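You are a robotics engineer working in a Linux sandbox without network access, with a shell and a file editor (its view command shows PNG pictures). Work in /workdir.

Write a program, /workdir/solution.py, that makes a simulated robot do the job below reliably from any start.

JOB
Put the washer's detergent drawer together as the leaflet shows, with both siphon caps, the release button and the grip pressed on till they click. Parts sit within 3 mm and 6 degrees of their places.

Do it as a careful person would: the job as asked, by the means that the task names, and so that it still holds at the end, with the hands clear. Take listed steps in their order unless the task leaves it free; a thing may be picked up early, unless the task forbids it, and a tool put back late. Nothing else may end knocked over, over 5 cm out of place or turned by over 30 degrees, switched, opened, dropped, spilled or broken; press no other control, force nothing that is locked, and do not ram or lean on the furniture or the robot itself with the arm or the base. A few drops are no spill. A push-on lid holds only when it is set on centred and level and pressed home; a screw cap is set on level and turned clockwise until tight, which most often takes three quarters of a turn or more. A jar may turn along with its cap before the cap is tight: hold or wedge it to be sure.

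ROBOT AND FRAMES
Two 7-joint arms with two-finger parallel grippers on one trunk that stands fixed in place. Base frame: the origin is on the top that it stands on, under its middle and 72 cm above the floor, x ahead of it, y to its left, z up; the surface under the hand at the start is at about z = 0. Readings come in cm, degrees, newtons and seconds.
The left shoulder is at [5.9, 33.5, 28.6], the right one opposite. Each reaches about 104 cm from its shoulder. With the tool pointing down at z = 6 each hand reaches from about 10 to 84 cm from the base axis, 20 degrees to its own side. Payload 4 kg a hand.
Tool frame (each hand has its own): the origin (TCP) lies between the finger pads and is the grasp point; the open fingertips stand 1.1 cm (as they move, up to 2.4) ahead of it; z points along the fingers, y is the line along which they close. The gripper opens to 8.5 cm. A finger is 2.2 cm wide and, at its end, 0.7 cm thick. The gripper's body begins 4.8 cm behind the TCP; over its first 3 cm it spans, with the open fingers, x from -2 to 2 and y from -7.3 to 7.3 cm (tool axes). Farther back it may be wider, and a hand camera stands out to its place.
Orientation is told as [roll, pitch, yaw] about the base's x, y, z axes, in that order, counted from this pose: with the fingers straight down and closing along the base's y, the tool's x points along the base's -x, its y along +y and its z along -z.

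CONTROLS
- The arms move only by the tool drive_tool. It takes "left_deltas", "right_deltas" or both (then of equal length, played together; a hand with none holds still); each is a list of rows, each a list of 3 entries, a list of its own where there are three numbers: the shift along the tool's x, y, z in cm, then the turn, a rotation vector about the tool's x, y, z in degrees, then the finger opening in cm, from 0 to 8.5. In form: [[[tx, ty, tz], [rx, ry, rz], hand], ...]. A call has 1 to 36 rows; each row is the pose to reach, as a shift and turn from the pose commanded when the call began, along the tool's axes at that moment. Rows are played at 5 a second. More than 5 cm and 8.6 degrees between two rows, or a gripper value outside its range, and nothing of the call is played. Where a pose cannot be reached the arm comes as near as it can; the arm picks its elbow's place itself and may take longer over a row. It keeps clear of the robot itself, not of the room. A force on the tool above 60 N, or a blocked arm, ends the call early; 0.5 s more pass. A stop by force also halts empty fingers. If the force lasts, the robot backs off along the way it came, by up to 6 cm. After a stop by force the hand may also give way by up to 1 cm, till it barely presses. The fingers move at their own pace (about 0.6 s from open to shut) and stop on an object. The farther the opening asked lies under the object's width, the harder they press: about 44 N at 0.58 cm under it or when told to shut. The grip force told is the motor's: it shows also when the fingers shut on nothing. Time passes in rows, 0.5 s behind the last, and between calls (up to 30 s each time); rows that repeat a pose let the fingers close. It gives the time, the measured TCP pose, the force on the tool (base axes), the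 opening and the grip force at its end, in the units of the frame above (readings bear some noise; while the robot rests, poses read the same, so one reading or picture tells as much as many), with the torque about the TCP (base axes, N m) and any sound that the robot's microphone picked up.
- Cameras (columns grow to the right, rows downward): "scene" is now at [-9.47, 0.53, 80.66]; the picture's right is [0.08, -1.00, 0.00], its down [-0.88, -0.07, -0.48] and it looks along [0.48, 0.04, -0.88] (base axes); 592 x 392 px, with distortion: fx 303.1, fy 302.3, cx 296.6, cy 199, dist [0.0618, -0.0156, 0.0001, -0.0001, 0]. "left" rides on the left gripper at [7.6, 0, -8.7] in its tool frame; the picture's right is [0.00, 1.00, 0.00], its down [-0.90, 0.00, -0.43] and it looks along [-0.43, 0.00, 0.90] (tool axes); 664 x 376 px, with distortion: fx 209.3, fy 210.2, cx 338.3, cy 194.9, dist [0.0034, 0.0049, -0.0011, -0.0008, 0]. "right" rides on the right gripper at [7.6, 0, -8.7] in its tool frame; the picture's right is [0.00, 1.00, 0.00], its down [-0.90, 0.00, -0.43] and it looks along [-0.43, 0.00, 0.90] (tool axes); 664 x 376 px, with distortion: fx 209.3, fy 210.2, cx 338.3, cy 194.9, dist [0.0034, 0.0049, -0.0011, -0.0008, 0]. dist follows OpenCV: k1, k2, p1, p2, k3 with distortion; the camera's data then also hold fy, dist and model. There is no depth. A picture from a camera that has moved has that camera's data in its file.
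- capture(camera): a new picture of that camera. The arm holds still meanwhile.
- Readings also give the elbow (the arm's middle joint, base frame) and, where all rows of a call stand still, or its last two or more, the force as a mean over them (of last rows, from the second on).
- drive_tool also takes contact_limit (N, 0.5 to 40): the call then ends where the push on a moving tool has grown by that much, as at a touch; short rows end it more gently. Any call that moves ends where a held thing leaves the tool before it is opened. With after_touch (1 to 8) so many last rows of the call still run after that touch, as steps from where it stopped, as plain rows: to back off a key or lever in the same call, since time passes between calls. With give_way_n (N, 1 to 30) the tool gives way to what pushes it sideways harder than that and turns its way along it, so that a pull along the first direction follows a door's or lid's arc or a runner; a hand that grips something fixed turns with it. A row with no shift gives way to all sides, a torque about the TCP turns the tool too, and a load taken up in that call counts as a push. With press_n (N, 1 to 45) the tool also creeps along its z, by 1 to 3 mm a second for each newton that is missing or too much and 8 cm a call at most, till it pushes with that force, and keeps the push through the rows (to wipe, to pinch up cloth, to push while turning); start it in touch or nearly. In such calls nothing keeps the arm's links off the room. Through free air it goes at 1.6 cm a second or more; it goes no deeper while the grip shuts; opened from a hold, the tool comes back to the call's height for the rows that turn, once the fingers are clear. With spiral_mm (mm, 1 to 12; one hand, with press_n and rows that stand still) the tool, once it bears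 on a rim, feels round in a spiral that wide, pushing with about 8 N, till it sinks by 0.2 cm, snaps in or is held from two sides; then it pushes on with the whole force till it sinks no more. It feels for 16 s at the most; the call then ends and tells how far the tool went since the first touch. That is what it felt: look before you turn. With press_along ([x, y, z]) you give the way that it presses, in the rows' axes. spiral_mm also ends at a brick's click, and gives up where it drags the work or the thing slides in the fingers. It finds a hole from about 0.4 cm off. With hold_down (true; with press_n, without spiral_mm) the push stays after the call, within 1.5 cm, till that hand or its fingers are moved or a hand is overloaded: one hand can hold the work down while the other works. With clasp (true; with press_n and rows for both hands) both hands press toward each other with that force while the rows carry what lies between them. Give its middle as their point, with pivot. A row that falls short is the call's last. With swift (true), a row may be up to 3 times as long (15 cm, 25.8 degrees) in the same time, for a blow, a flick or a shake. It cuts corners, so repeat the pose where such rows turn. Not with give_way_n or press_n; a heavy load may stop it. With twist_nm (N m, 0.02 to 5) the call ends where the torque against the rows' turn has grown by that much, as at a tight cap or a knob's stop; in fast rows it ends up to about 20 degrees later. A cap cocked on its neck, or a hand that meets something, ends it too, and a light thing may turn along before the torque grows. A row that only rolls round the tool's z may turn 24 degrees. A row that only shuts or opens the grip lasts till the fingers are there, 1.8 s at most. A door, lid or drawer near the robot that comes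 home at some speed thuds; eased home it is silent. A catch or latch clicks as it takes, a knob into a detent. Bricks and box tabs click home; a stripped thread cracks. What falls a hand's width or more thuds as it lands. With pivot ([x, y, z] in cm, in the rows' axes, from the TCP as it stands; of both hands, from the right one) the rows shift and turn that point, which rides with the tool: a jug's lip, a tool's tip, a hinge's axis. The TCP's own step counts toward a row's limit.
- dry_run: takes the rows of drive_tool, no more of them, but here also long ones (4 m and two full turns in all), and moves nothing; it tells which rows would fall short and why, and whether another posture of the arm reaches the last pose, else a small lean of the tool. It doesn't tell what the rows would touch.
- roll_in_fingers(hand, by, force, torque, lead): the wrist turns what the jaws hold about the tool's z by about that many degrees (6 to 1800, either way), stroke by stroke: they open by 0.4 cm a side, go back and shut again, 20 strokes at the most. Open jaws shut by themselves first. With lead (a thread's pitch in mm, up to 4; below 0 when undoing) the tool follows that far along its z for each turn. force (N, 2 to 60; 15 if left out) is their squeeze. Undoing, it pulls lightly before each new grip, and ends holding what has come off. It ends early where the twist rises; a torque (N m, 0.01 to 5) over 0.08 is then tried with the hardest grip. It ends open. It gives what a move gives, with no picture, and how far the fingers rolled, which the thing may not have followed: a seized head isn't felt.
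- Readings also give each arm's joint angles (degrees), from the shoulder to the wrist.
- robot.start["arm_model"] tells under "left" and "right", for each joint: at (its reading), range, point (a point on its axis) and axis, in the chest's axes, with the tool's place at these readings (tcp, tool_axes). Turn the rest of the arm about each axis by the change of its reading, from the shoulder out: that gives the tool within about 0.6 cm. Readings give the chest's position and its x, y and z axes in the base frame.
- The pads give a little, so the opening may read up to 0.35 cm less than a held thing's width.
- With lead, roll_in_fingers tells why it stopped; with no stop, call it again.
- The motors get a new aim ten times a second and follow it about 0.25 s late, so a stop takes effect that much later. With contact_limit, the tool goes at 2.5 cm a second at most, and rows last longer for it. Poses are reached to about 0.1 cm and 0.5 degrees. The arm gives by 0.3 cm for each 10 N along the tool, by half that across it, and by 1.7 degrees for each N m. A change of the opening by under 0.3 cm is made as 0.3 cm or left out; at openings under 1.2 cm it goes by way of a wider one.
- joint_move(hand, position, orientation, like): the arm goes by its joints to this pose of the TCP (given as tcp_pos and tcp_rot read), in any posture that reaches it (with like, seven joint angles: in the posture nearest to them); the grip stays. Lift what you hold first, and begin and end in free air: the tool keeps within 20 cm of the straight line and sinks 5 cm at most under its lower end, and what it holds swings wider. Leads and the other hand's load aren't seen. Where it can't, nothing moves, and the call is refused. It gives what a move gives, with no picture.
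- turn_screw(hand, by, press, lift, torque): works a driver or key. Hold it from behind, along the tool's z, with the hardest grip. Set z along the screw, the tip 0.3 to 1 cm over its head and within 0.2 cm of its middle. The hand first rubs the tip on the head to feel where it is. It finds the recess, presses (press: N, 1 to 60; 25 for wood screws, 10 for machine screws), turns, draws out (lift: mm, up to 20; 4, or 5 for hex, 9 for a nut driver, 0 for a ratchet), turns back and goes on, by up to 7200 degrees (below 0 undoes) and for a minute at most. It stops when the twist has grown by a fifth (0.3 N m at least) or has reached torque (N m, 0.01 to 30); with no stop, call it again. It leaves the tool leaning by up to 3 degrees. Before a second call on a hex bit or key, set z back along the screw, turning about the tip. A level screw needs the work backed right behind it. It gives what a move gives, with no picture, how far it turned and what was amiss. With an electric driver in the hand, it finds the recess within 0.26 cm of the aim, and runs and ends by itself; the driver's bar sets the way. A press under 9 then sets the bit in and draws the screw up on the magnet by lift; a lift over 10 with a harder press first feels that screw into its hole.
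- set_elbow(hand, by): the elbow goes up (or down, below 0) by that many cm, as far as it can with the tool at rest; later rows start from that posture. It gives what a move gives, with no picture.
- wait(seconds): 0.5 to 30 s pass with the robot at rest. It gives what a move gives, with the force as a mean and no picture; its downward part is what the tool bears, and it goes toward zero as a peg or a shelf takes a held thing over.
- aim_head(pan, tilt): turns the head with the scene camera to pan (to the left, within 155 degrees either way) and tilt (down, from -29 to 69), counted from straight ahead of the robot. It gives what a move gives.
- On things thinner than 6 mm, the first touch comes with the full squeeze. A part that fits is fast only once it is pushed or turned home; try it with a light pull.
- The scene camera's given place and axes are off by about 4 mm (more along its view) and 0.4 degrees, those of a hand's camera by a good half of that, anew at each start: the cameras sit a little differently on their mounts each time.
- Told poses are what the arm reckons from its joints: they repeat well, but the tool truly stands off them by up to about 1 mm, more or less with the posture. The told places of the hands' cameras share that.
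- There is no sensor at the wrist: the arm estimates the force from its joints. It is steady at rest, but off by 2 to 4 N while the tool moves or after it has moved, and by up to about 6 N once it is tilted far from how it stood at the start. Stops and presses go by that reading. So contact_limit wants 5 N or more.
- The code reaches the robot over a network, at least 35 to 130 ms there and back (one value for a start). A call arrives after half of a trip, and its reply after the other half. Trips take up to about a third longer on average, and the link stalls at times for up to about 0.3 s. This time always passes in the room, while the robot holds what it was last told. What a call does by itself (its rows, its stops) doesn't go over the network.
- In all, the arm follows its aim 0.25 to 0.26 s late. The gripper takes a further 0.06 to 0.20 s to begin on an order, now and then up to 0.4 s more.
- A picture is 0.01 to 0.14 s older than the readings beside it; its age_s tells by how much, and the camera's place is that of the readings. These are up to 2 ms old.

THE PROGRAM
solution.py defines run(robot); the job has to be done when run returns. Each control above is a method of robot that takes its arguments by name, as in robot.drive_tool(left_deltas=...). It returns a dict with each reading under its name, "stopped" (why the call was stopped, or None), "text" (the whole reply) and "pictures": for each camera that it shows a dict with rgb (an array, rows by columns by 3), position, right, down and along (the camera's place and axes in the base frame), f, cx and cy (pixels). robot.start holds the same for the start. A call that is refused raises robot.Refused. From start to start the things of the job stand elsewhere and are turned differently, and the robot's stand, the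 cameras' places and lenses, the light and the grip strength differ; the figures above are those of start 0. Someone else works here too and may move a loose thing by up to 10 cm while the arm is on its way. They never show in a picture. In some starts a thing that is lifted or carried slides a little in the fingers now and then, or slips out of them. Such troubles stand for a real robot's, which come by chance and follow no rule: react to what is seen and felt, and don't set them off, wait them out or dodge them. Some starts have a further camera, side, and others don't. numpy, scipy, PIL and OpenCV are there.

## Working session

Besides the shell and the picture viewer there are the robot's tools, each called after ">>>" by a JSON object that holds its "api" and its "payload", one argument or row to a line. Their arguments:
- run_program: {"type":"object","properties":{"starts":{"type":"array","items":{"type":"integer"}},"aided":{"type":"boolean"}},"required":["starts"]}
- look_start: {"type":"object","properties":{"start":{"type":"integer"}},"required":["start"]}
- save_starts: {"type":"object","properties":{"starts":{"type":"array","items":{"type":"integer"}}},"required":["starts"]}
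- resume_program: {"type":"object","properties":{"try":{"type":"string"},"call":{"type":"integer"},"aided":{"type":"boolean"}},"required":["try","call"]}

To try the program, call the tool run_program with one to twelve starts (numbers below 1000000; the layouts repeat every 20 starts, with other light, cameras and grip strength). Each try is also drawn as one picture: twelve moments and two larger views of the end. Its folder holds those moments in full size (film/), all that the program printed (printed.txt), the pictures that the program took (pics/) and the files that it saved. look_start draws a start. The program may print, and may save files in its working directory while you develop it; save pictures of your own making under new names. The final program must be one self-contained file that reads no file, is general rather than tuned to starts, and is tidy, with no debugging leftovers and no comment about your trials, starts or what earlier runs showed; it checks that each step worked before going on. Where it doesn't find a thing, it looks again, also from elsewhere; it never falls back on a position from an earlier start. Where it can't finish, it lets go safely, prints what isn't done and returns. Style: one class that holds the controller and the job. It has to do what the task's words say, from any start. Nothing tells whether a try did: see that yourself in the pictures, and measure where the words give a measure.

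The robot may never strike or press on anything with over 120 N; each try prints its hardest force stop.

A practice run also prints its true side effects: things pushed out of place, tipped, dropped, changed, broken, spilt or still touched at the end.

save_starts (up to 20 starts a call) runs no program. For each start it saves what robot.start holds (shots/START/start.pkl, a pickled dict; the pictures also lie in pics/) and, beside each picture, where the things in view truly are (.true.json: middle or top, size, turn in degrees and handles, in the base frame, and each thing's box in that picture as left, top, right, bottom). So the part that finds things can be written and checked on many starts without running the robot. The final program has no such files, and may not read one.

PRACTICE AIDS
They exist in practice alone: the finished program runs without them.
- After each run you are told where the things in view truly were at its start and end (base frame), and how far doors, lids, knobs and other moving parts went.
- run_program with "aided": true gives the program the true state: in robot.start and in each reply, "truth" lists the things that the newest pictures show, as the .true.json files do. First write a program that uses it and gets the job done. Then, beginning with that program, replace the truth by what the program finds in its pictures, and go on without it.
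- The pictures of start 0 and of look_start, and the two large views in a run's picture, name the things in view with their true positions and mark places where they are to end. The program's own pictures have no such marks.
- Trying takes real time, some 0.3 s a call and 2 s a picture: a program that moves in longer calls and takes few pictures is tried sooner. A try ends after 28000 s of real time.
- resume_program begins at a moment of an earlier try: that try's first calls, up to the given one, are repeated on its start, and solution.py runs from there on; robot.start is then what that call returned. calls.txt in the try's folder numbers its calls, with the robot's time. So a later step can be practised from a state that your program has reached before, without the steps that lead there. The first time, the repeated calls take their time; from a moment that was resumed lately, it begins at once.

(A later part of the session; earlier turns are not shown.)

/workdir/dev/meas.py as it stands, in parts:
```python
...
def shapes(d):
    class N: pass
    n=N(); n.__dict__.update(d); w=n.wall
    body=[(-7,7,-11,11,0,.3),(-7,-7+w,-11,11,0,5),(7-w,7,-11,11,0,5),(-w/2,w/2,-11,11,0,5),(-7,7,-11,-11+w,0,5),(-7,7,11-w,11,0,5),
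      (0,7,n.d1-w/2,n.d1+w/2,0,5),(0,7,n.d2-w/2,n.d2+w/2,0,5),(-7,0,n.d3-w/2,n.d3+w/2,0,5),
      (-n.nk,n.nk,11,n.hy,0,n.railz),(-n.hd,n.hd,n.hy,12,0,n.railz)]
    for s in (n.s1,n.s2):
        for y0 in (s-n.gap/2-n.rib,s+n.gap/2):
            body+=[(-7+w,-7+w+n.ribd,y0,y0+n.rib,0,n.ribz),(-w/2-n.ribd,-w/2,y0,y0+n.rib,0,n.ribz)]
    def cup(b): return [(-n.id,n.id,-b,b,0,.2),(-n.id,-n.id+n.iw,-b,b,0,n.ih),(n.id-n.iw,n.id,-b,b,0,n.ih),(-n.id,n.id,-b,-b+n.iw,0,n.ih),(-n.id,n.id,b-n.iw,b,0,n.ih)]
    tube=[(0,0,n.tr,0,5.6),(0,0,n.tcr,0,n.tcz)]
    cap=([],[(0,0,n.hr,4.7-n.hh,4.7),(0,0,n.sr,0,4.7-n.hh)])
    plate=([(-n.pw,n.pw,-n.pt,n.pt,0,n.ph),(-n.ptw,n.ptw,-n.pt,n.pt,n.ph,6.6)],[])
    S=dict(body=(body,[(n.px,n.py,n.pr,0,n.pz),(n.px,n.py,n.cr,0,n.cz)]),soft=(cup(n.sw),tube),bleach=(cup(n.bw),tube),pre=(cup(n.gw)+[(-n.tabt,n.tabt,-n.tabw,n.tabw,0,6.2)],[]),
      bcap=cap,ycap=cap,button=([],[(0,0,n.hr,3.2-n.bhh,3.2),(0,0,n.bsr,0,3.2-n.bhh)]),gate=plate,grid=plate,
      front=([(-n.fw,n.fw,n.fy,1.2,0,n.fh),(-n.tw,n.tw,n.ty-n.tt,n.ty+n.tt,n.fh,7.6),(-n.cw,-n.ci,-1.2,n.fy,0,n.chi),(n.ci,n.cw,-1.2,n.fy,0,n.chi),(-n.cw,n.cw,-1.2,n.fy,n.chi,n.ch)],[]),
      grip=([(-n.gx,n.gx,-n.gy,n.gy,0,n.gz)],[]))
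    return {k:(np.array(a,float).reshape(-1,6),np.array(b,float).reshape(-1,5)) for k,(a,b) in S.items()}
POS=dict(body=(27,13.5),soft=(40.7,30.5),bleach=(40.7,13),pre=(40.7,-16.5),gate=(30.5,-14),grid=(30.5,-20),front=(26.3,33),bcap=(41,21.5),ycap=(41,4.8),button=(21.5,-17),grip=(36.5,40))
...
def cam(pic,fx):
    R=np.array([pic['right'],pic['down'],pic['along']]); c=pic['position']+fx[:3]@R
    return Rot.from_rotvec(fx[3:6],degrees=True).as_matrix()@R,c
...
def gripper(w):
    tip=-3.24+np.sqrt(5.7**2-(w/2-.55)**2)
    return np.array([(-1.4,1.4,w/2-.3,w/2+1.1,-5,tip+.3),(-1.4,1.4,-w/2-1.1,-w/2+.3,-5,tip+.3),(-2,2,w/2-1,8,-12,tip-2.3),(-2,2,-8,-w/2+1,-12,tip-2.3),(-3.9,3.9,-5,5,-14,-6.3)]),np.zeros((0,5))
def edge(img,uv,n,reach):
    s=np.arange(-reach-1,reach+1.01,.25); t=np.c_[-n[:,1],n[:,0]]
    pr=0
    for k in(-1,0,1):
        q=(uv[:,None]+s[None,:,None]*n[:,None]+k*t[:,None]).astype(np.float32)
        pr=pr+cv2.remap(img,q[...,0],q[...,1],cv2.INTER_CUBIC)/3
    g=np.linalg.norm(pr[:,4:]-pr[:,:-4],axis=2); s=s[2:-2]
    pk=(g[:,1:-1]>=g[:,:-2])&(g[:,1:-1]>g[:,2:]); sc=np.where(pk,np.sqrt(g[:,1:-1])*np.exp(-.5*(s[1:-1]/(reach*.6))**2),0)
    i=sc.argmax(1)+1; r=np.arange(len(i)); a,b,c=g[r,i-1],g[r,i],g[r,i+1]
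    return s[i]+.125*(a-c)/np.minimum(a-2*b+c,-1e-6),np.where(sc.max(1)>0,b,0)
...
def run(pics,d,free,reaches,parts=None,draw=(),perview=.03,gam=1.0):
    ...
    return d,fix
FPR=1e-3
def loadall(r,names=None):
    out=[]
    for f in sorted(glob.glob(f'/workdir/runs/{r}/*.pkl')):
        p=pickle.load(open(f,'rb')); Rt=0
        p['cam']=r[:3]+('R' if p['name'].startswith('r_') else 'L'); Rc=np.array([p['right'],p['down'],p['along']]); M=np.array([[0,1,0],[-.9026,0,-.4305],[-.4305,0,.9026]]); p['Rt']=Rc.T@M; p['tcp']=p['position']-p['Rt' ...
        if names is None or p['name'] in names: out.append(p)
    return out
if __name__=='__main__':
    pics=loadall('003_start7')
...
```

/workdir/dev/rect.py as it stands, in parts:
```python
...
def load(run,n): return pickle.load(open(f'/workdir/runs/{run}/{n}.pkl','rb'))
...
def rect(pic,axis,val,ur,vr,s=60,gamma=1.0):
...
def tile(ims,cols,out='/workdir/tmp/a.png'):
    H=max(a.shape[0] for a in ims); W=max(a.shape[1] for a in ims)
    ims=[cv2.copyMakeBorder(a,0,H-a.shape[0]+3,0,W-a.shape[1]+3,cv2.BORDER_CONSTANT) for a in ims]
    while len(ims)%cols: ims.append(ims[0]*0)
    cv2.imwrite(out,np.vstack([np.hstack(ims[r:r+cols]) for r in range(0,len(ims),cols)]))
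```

View /workdir/tmp/a.png

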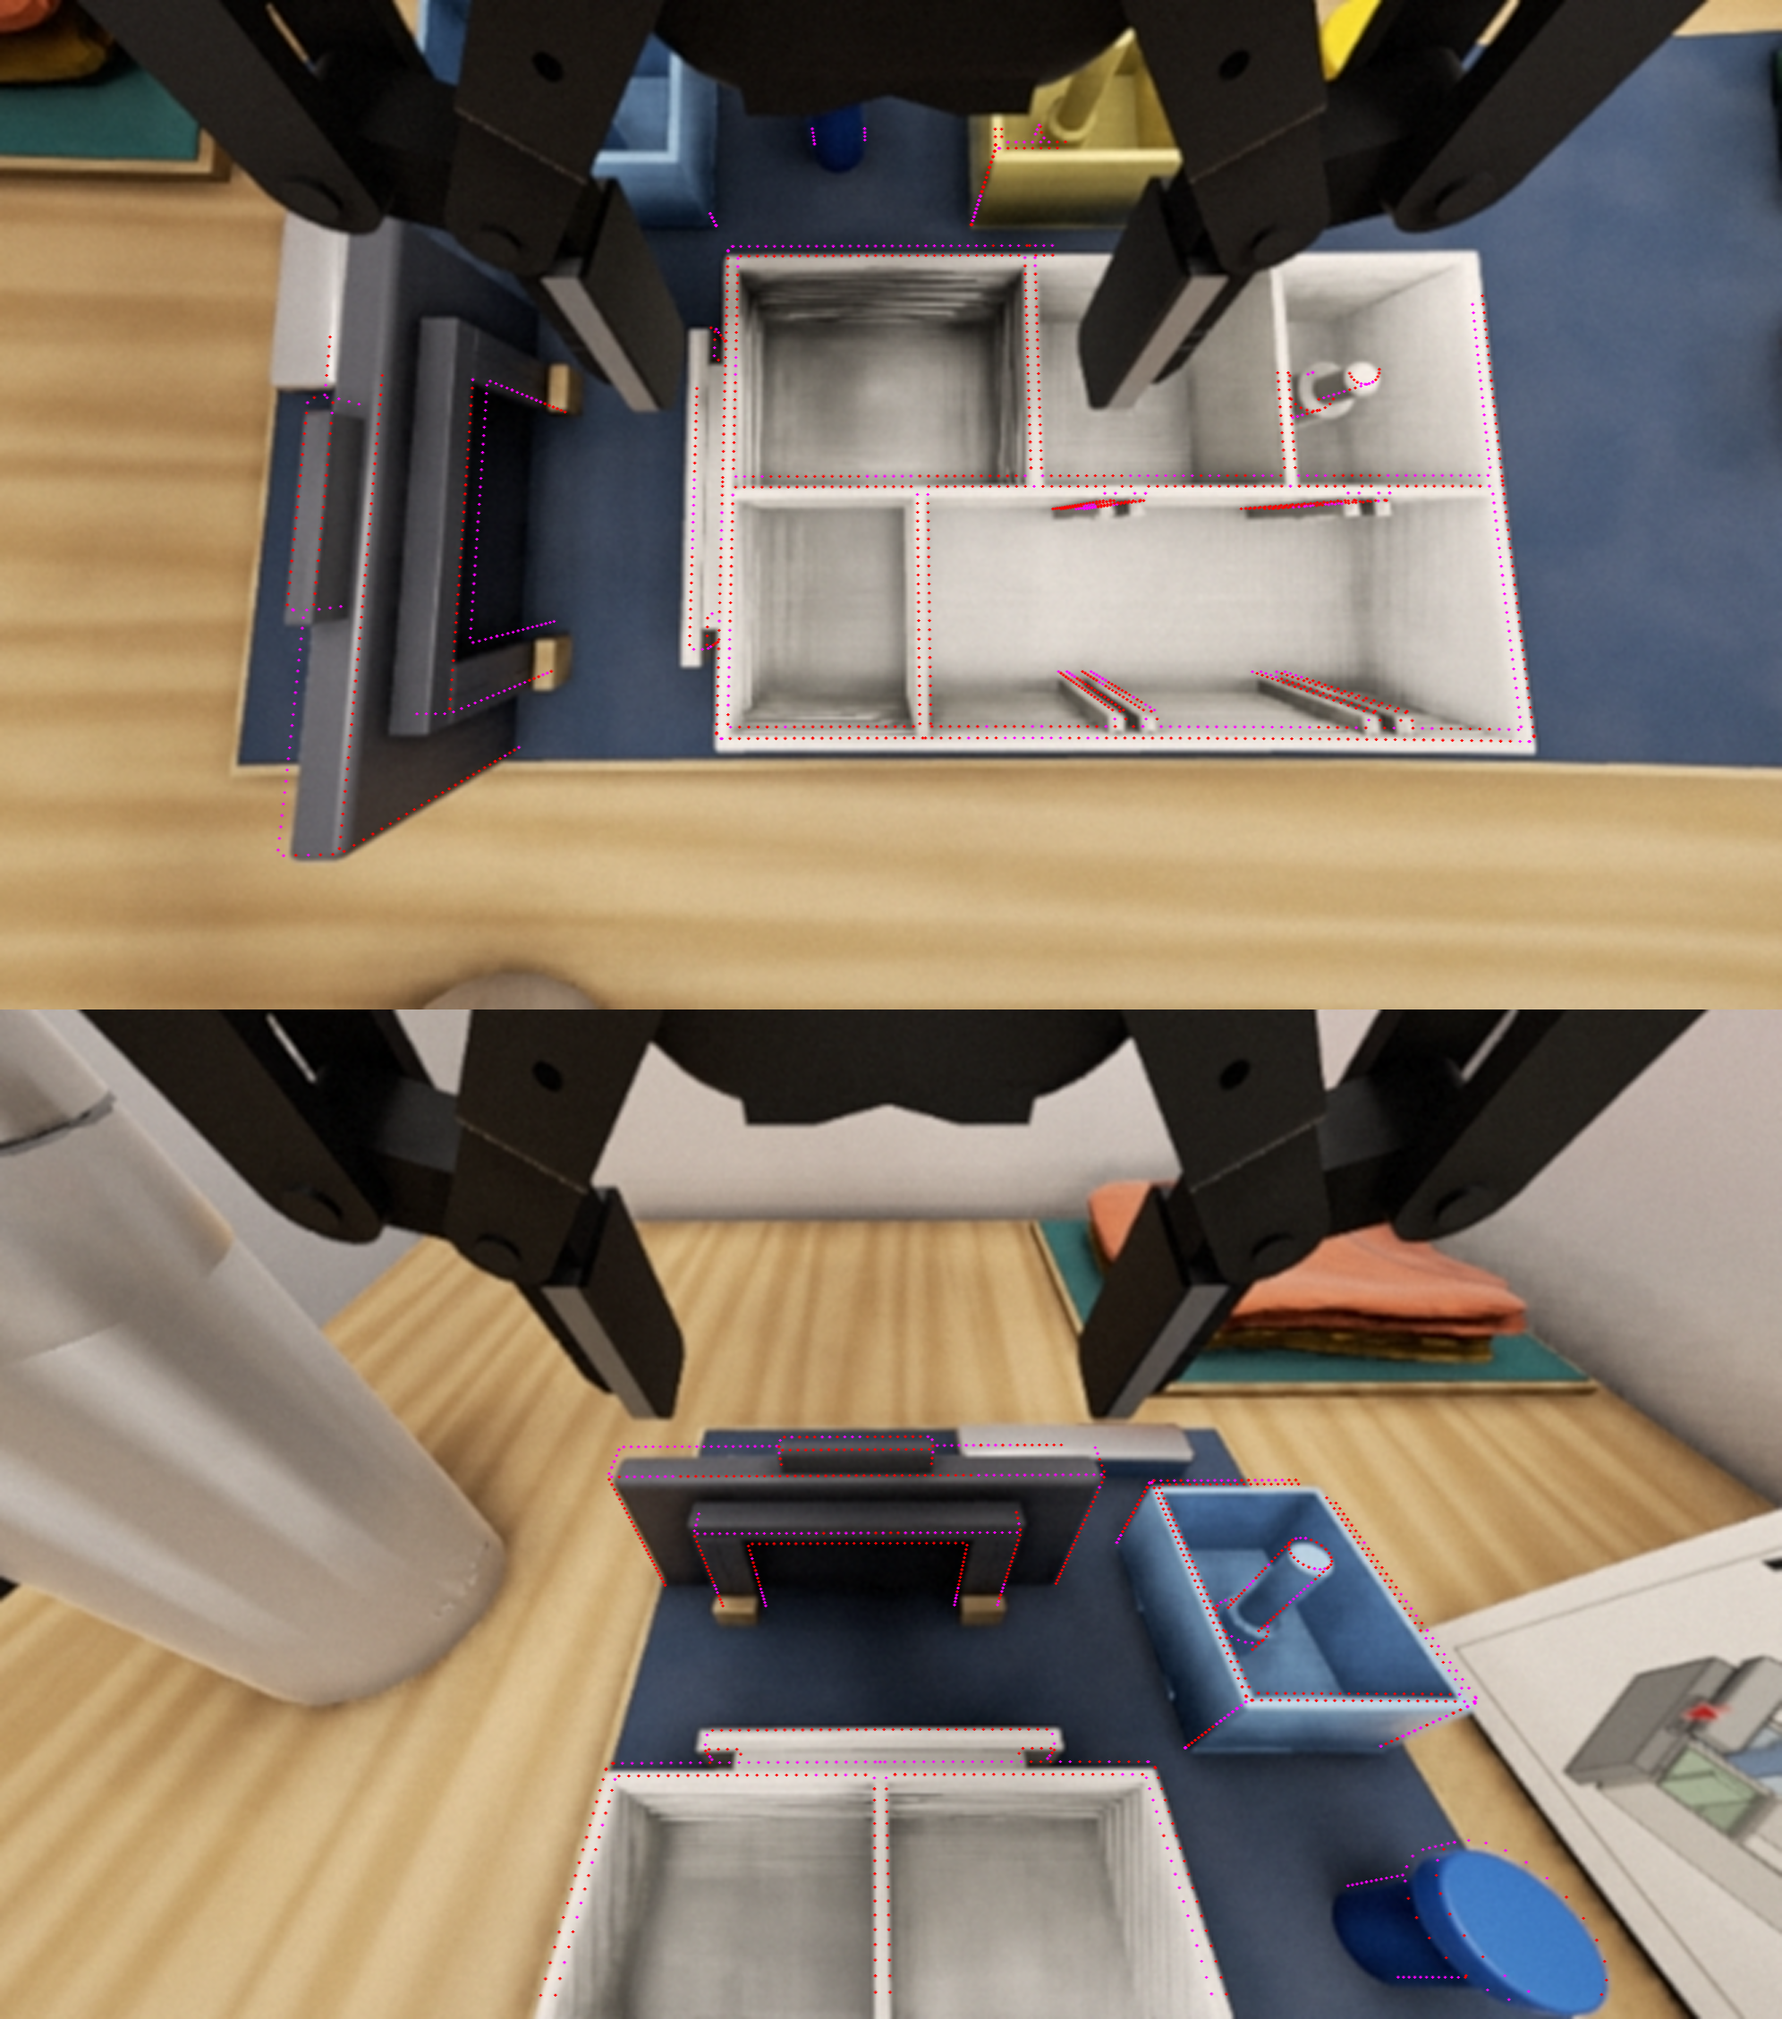

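```bash
cd /workdir/dev; python3 - <<'EOF'
s=open('meas.py').read()
s=s.replace("    return {k:(np.array(a,float)","    if d.get('solid'): S.update(body=([(-7,7,-11,11,0,5)]+body[9:11],[]),soft=([(-n.id,n.id,-n.sw,n.sw,0,n.ih)],[]),bleach=([(-n.id,n.id,-n.bw,n.bw,0,n.ih)],[]),pre=([(-n.id,n.id,-n.gw,n.gw,0,n.ih)],[]))\n    return {k:(np.array(a,float)")
s=s.replace("fix={}; \n","fix=FIX\n").replace("FPR=1e-3","FPR=1e-3; FIX={}")
s=s[:s.index("if __name__")]
s=s.replace("np.sqrt(g[:,1:-1])","g[:,1:-1]")
open('meas.py','w').write(s)
EOF
cat > m1.py <<'EOF'
from meas import *
import meas
pics=loadall('003_start7')
d=dict(D); d.update(solid=1,ih=4.3,railz=4.6,ch=5.3,fh=6.8,fy=0,fw=8.2)
d,fix=run(pics,d,[],[9,7,5],parts=['body','ycap','button','bleach','pre'],perview=.01)
d,fix=run(pics,d,['ih','railz','hd','nk','fh','fy','ch','chi','cw','ci'],[5,4,3])
d['solid']=0
free=[k for k in D if k not in('bx','by','byaw','id','gx','gy','gz','pw','pt','fw','hr')]
d,fix=run(pics,d,free,[3,2.5,2,2,1.5],draw=['body_b','front_in'])
pickle.dump((d,fix,{p['name']:p['sh'] for p in pics}),open('m1.pkl','wb'))
EOF
time python3 m1.py
```

```text
9 4707 med 0.61 {'003L': array([ 0.229,  0.312,  0.121,  0.199,  0.373, -0.007,  0.   ]), '003R': array([ 0.14 , -0.233,  0.006, -0.061,  0.301,  0.162, -0.   ])}
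7 4661 med 0.413 {'003L': array([0.233, 0.277, 0.104, 0.371, 0.373, 0.001, 0.   ]), '003R': array([ 0.131, -0.218,  0.011, -0.143,  0.274,  0.161, -0.   ])}
5 4664 med 0.337 {'003L': array([ 0.165,  0.288,  0.063,  0.38 ,  0.162, -0.072,  0.   ]), '003R': array([ 0.126, -0.178,  0.01 , -0.254,  0.264,  0.182, -0.   ])}

{'body_a': (0.2, 0.0, -0.0), 'body_b': (-0.0, 0.0, -0.1), 'body_c': (0.0, -0.1, -0.0), 'body_d': (0.1, 0.0, -0.0), 'body_e': (0.2, -0.1, 0.0), 'body_f': (0.1, -0.4, 0.1), 'body_top': (0.1, -0.0, -0.1), 'front_a': (0.1, 0.1, -0.1), 'front_in': (0.1, -0.1, -0.0), 'front_in2': (0.1, -0.1, 0.0), 'front_out': (0.0, 0.0, 0.0), 'front_top': (0.0, 0.1, -0.1), 'grip_side': (0.0, 0.0, 0.0), 'grip_top': (-0.1, -0.0, 0.0), 'ins_top': (0.1, -0.1, 0.1), 'ins_top2': (0.0, -0.0, 0.1), 'r_a': (-0.0, 0.0, 0.0), 'r_b': (0.0, -0.0, -0.1), 'r_c': (0.0, 0.0, 0.0), 'r_d': (0.0, -0.0, 0.0), 'r_e': (-0.1, -0.0, 0.0), 'r_top': (-0.0, 0.1, 0.1)}
5 10790 med 0.384 {'003L': array([ 0.124,  0.286,  0.028,  0.421,  0.031, -0.114,  0.   ]), '003R': array([ 0.106, -0.255,  0.012,  0.015,  0.235,  0.118, -0.   ])}
4 10902 med 0.324 {'003L': array([ 0.103,  0.296,  0.027,  0.403, -0.032, -0.127,  0.   ]), '003R': array([ 0.102, -0.244,  0.021, -0.052,  0.218,  0.1  , -0.   ])}
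3 10883 med 0.296 {'003L': array([ 0.093,  0.296,  0.027,  0.407, -0.063, -0.134,  0.   ]), '003R': array([ 0.101, -0.228,  0.028, -0.124,  0.207,  0.097, -0.   ])}
ih=4.184(10) railz=4.929(13) hd=4.831(12) nk=3.775(23) fh=6.708(13) fy=0.000(8) ch=5.627(13) chi=4.896(18) cw=5.597(15) ci=3.999(20)
{'body_a': (0.2, 0.1, -0.1), 'body_b': (-0.2, -0.1, -0.1), 'body_c': (-0.0, -0.1, -0.2), 'body_d': (0.7, -0.1, 0.1), 'body_e': (0.3, 0.1, -0.2), 'body_f': (0.1, -0.7, -0.4), 'body_top': (-0.0, 0.0, -0.1), 'front_a': (0.4, -0.1, 0.1), 'front_in': (0.3, -0.2, 0.1), 'front_in2': (0.2, -0.3, 0.2), 'front_out': (0.2, -0.1, -0.0), 'front_top': (0.1, 0.2, 0.2), 'grip_side': (0.2, -0.2, -0.0), 'grip_top': (0.2, 0.0, 0.3), 'ins_top': (0.1, -0.2, 0.1), 'ins_top2': (-0.0, -0.2, -0.0), 'r_a': (-0.2, 0.1, 0.2), 'r_b': (0.0, 0.0, -0.3), 'r_c': (0.2, 0.2, 0.1), 'r_d': (0.0, -0.1, -0.1), 'r_e': (-0.4, -0.1, 0.2), 'r_top': (-0.2, 0.4, 0.0)}
3 20668 med 0.264 {'003L': array([ 0.09 ,  0.282,  0.033,  0.446, -0.07 , -0.134,  0.   ]), '003R': array([ 0.08 , -0.24 ,  0.058, -0.162,  0.155,  0.094,  0.   ])}
2.5 20702 med 0.244 {'003L': array([ 0.103,  0.277,  0.038,  0.451, -0.033, -0.13 ,  0.   ]), '003R': array([ 0.086, -0.228,  0.056, -0.21 ,  0.172,  0.102,  0.   ])}
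2 20670 med 0.235 {'003L': array([ 0.11 ,  0.273,  0.044,  0.45 , -0.011, -0.13 ,  0.   ]), '003R': array([ 0.095, -0.224,  0.049, -0.229,  0.196,  0.101,  0.   ])}
2 20674 med 0.232 {'003L': array([ 0.111,  0.273,  0.044,  0.451, -0.007, -0.13 ,  0.   ]), '003R': array([ 0.097, -0.223,  0.047, -0.233,  0.201,  0.101,  0.   ])}
1.5 20669 med 0.226 {'003L': array([ 0.11 ,  0.275,  0.047,  0.438, -0.007, -0.13 ,  0.   ]), '003R': array([ 0.106, -0.222,  0.044, -0.239,  0.212,  0.097,  0.   ])}
wall=0.333(4) d1=1.995(10) d2=-5.162(9) d3=5.340(8) s1=-0.497(13) s2=-7.065(13) gap=0.431(20) rib=0.432(16) ribd=0.465(8) ribz=5.168(42) nk=3.778(28) hd=4.839(15) hy=11.511(18) railz=4.907(15) px=3.415(18) py=-7.993(19) pr=0.492(14) pz=4.310(47) cr=0.763(27) cz=2.703(86) iw=0.311(5) ih=4.201(9) sw=4.213(7) bw=3.362(7) gw=2.542(9) tr=0.547(10) tcr=0.780(21) tcz=0.811(96) tabw=1.204(18) tabt=0.288(20) hh=0.901(28) sr=1.012(21) bhh=1.185(89) bsr=0.824(78) ph=4.422(19) ptw=1.337(17) fy=0.004(10) fh=6.654(15) tw=2.471(22) tt=0.306(8) ty=0.405(9) cw=5.608(19) ci=3.993(22) ch=5.583(14) chi=4.849(19)
{'body_a': (0.2, 0.0, -0.1), 'body_b': (-0.1, -0.2, -0.2), 'body_c': (-0.0, -0.2, -0.0), 'body_d': (0.8, -0.2, 0.1), 'body_e': (0.4, -0.0, -0.0), 'body_f': (0.1, -0.7, -0.2), 'body_top': (-0.0, -0.0, -0.2), 'front_a': (0.4, 0.1, -0.1), 'front_in': (0.3, -0.2, 0.1), 'front_in2': (0.3, -0.3, 0.1), 'front_out': (0.1, 0.1, -0.1), 'front_top': (0.2, 0.2, 0.1), 'grip_side': (0.1, -0.0, -0.0), 'grip_top': (0.2, 0.1, 0.2), 'ins_top': (0.2, -0.3, -0.1), 'ins_top2': (-0.0, -0.2, 0.2), 'r_a': (-0.0, 0.1, 0.1), 'r_b': (0.1, 0.0, -0.0), 'r_c': (0.1, -0.1, -0.0), 'r_d': (0.0, -0.0, 0.0), 'r_e': (-0.4, -0.0, -0.2), 'r_top': (0.0, 0.4, 0.1)}
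real	0m46.369s
user	0m47.391s
sys	0m0.347s
```

View /workdir/tmp/a.png

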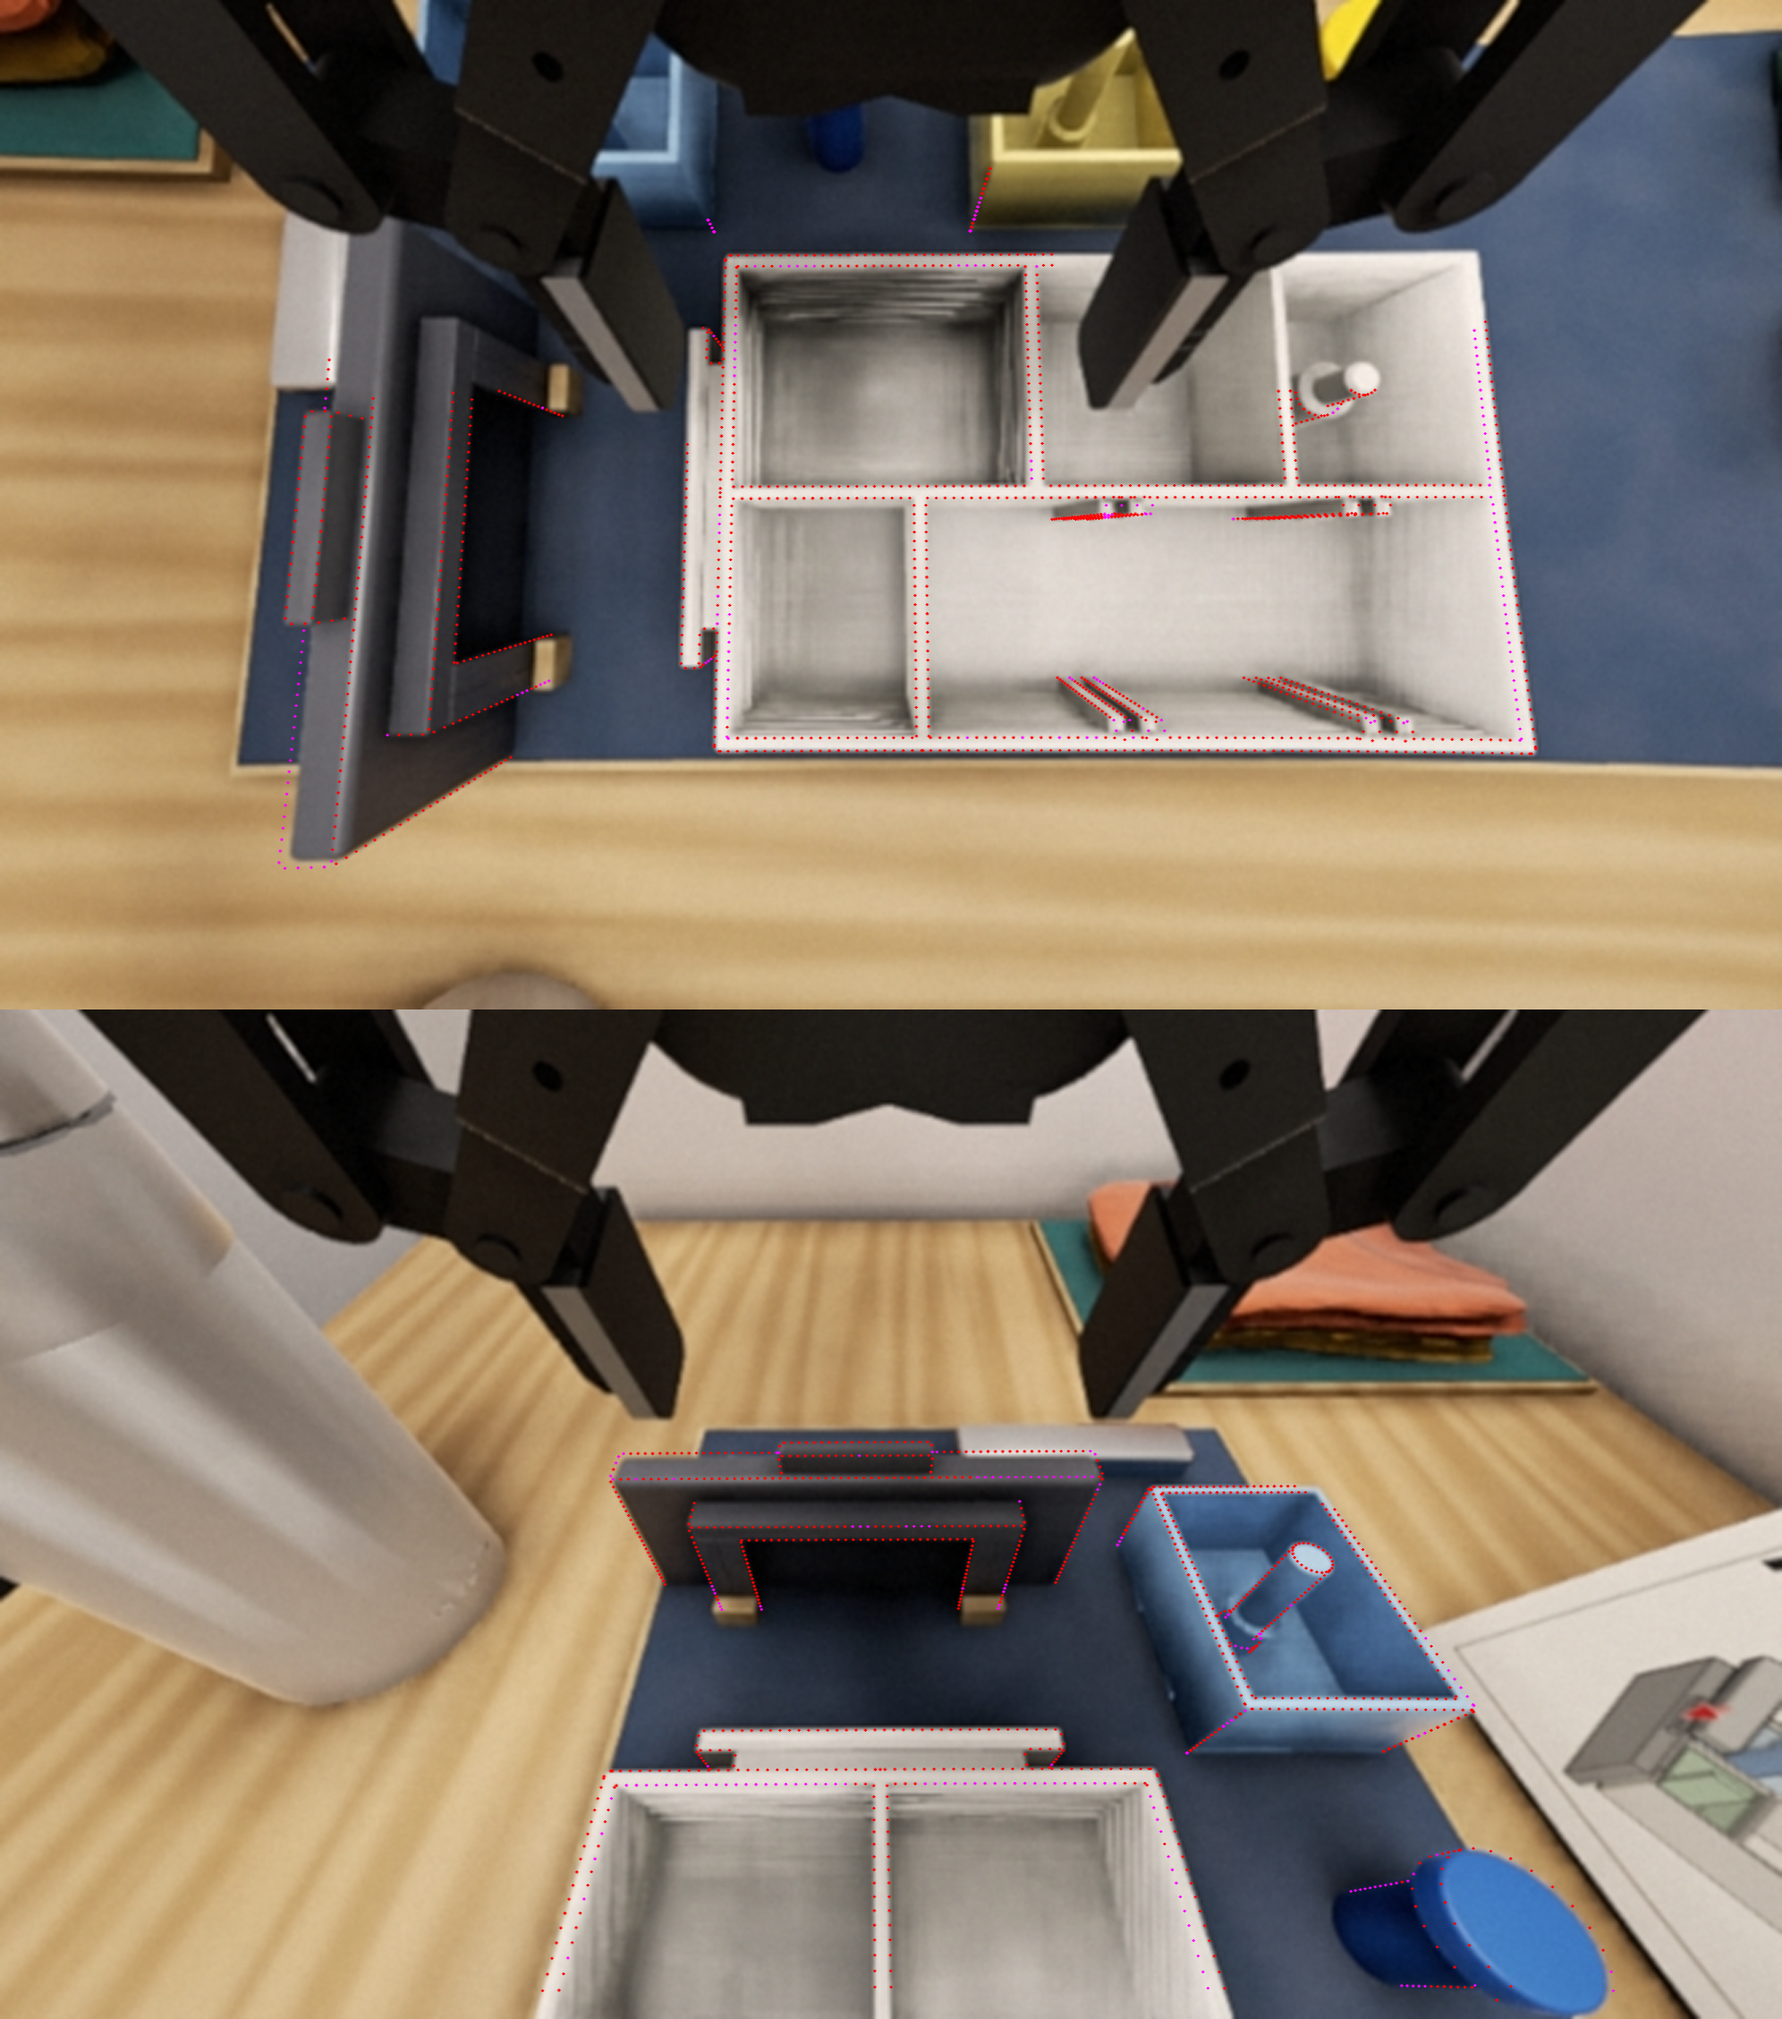

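```bash
cd /workdir/dev; python3 - <<'EOF'
s=open('meas.py').read()
s=s.replace("(-n.fw,n.fw,n.fy,1.2,0,n.fh)","(-n.fw,n.fw,n.fy,n.fo,0,n.fh)").replace("-1.2,n.fy","n.fc,n.fy").replace("n.fh,7.6)","n.fh,n.tz)")
s=s.replace("(-2,2,w/2-1,8,-12,tip-2.3),(-2,2,-8,-w/2+1,-12,tip-2.3)","(-1.9,1.9,w/2-1,7,-12,tip-3.6),(-1.9,1.9,-7,-w/2+1,-12,tip-3.6)").replace("(-3.9,3.9,-5,5,-14,-6.3)","(-2,2,-5,5,-14,-5)")
open('meas.py','w').write(s)
EOF
cat > m2.py <<'EOF'
from meas import *
import meas
pics=loadall('003_start7')
d,fix,sh=pickle.load(open('m1.pkl','rb')); FIX.update(fix)
for p in pics: p['sh']=sh[p['name']]
d.update(s2=-7.2,s1=-.5,gap=.54,rib=.3,ribz=4.9,fo=1.0,fy=-.2,fc=-1.2,tz=7.6,fh=6.6,cz=2.6)
free=[k for k in d if k not in('bx','by','byaw','solid')]+['front_x','grip_x','grip_y']
d,fix=run(pics,d,free,[2.5,2,2,1.5,1.5])
pickle.dump((d,fix,{p['name']:p['sh'] for p in pics}),open('m2.pkl','wb'))
import rect
def R(n,*a,**k):
    p=[q for q in pics if q['name']==n][0]; Rm,c=cam(p,fix[p['cam']]); q=dict(p); q['right'],q['down'],q['along']=Rm; q['position']=c+p['sh']-[27,13.5,.9]
    return rect.rect(q,*a,**k)
rect.tile([R('body_c','z',5,(1,-9),(1,-7.5),90,2),R('body_top','z',5,(1,-9),(1,-7.5),90,2),R('body_b','x',3.42,(-5,-11),(6,0),110,2),R('front_top','x',3.42,(-5,-11),(6,0),110,2)],2)
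EOF
time python3 m2.py
```

```text
2.5 21215 med 0.222 {'003L': array([ 0.109,  0.277,  0.039,  0.457, -0.022, -0.128,  0.   ]), '003R': array([ 0.093, -0.234,  0.048, -0.2  ,  0.19 ,  0.097,  0.   ])}
2 21160 med 0.212 {'003L': array([ 0.106,  0.275,  0.041,  0.457, -0.03 , -0.131,  0.   ]), '003R': array([ 0.102, -0.224,  0.043, -0.239,  0.211,  0.092,  0.   ])}
2 21157 med 0.209 {'003L': array([ 0.105,  0.275,  0.042,  0.457, -0.032, -0.131,  0.   ]), '003R': array([ 0.104, -0.223,  0.043, -0.243,  0.215,  0.093,  0.   ])}
1.5 21158 med 0.201 {'003L': array([ 0.101,  0.274,  0.045,  0.452, -0.037, -0.132,  0.   ]), '003R': array([ 0.116, -0.217,  0.036, -0.272,  0.238,  0.091,  0.   ])}
1.5 21154 med 0.2 {'003L': array([ 0.101,  0.274,  0.045,  0.449, -0.037, -0.132,  0.   ]), '003R': array([ 0.117, -0.22 ,  0.037, -0.262,  0.24 ,  0.087,  0.   ])}
wall=0.332(4) d1=1.994(10) d2=-5.165(9) d3=5.339(9) s1=-0.502(12) s2=-7.066(13) gap=0.432(19) rib=0.433(16) ribd=0.468(7) ribz=4.679(32) nk=3.773(28) hd=4.849(15) hy=11.517(18) railz=4.919(15) px=3.420(16) py=-7.995(18) pr=0.496(12) pz=4.312(38) cr=0.755(24) cz=2.687(79) iw=0.327(6) ih=4.205(8) sw=4.212(6) bw=3.364(7) gw=2.550(9) id=3.223(5) tr=0.550(9) tcr=0.782(22) tcz=0.807(96) tabw=1.202(18) tabt=0.304(22) hr=1.394(8) hh=0.909(28) sr=0.999(20) bhh=1.200(88) bsr=0.814(76) ph=4.417(19) ptw=1.329(18) pw=3.207(17) pt=0.204(7) fy=-0.124(11) fh=6.590(14) fw=8.088(15) tw=2.488(19) tt=0.305(8) ty=0.398(11) cw=5.610(16) ci=3.990(21) ch=5.583(16) chi=4.839(22) gx=5.425(24) gy=1.145(8) gz=1.562(33) fo=1.043(12) fc=-1.181(9) tz=7.625(15) front_x=-0.013(10) grip_x=0.015(24) grip_y=0.064(13)
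{'body_a': (0.1, 0.0, -0.1), 'body_b': (-0.2, -0.2, -0.1), 'body_c': (-0.0, -0.2, -0.0), 'body_d': (0.8, -0.2, 0.0), 'body_e': (0.4, -0.0, -0.1), 'body_f': (0.1, -0.7, -0.2), 'body_top': (-0.1, -0.0, -0.1), 'front_a': (0.4, 0.0, -0.1), 'front_in': (0.3, -0.2, 0.2), 'front_in2': (0.3, -0.3, 0.1), 'front_out': (0.3, 0.1, -0.0), 'front_top': (0.1, 0.1, -0.1), 'grip_side': (0.2, -0.1, 0.0), 'grip_top': (0.1, 0.1, 0.2), 'ins_top': (0.1, -0.3, -0.0), 'ins_top2': (-0.0, -0.2, 0.2), 'r_a': (-0.0, 0.1, 0.1), 'r_b': (0.1, 0.0, -0.0), 'r_c': (0.1, -0.1, -0.0), 'r_d': (0.1, 0.0, 0.1), 'r_e': (-0.3, 0.0, -0.2), 'r_top': (-0.0, 0.4, 0.1)}
real	0m48.861s
user	0m49.448s
sys	0m0.335s
```

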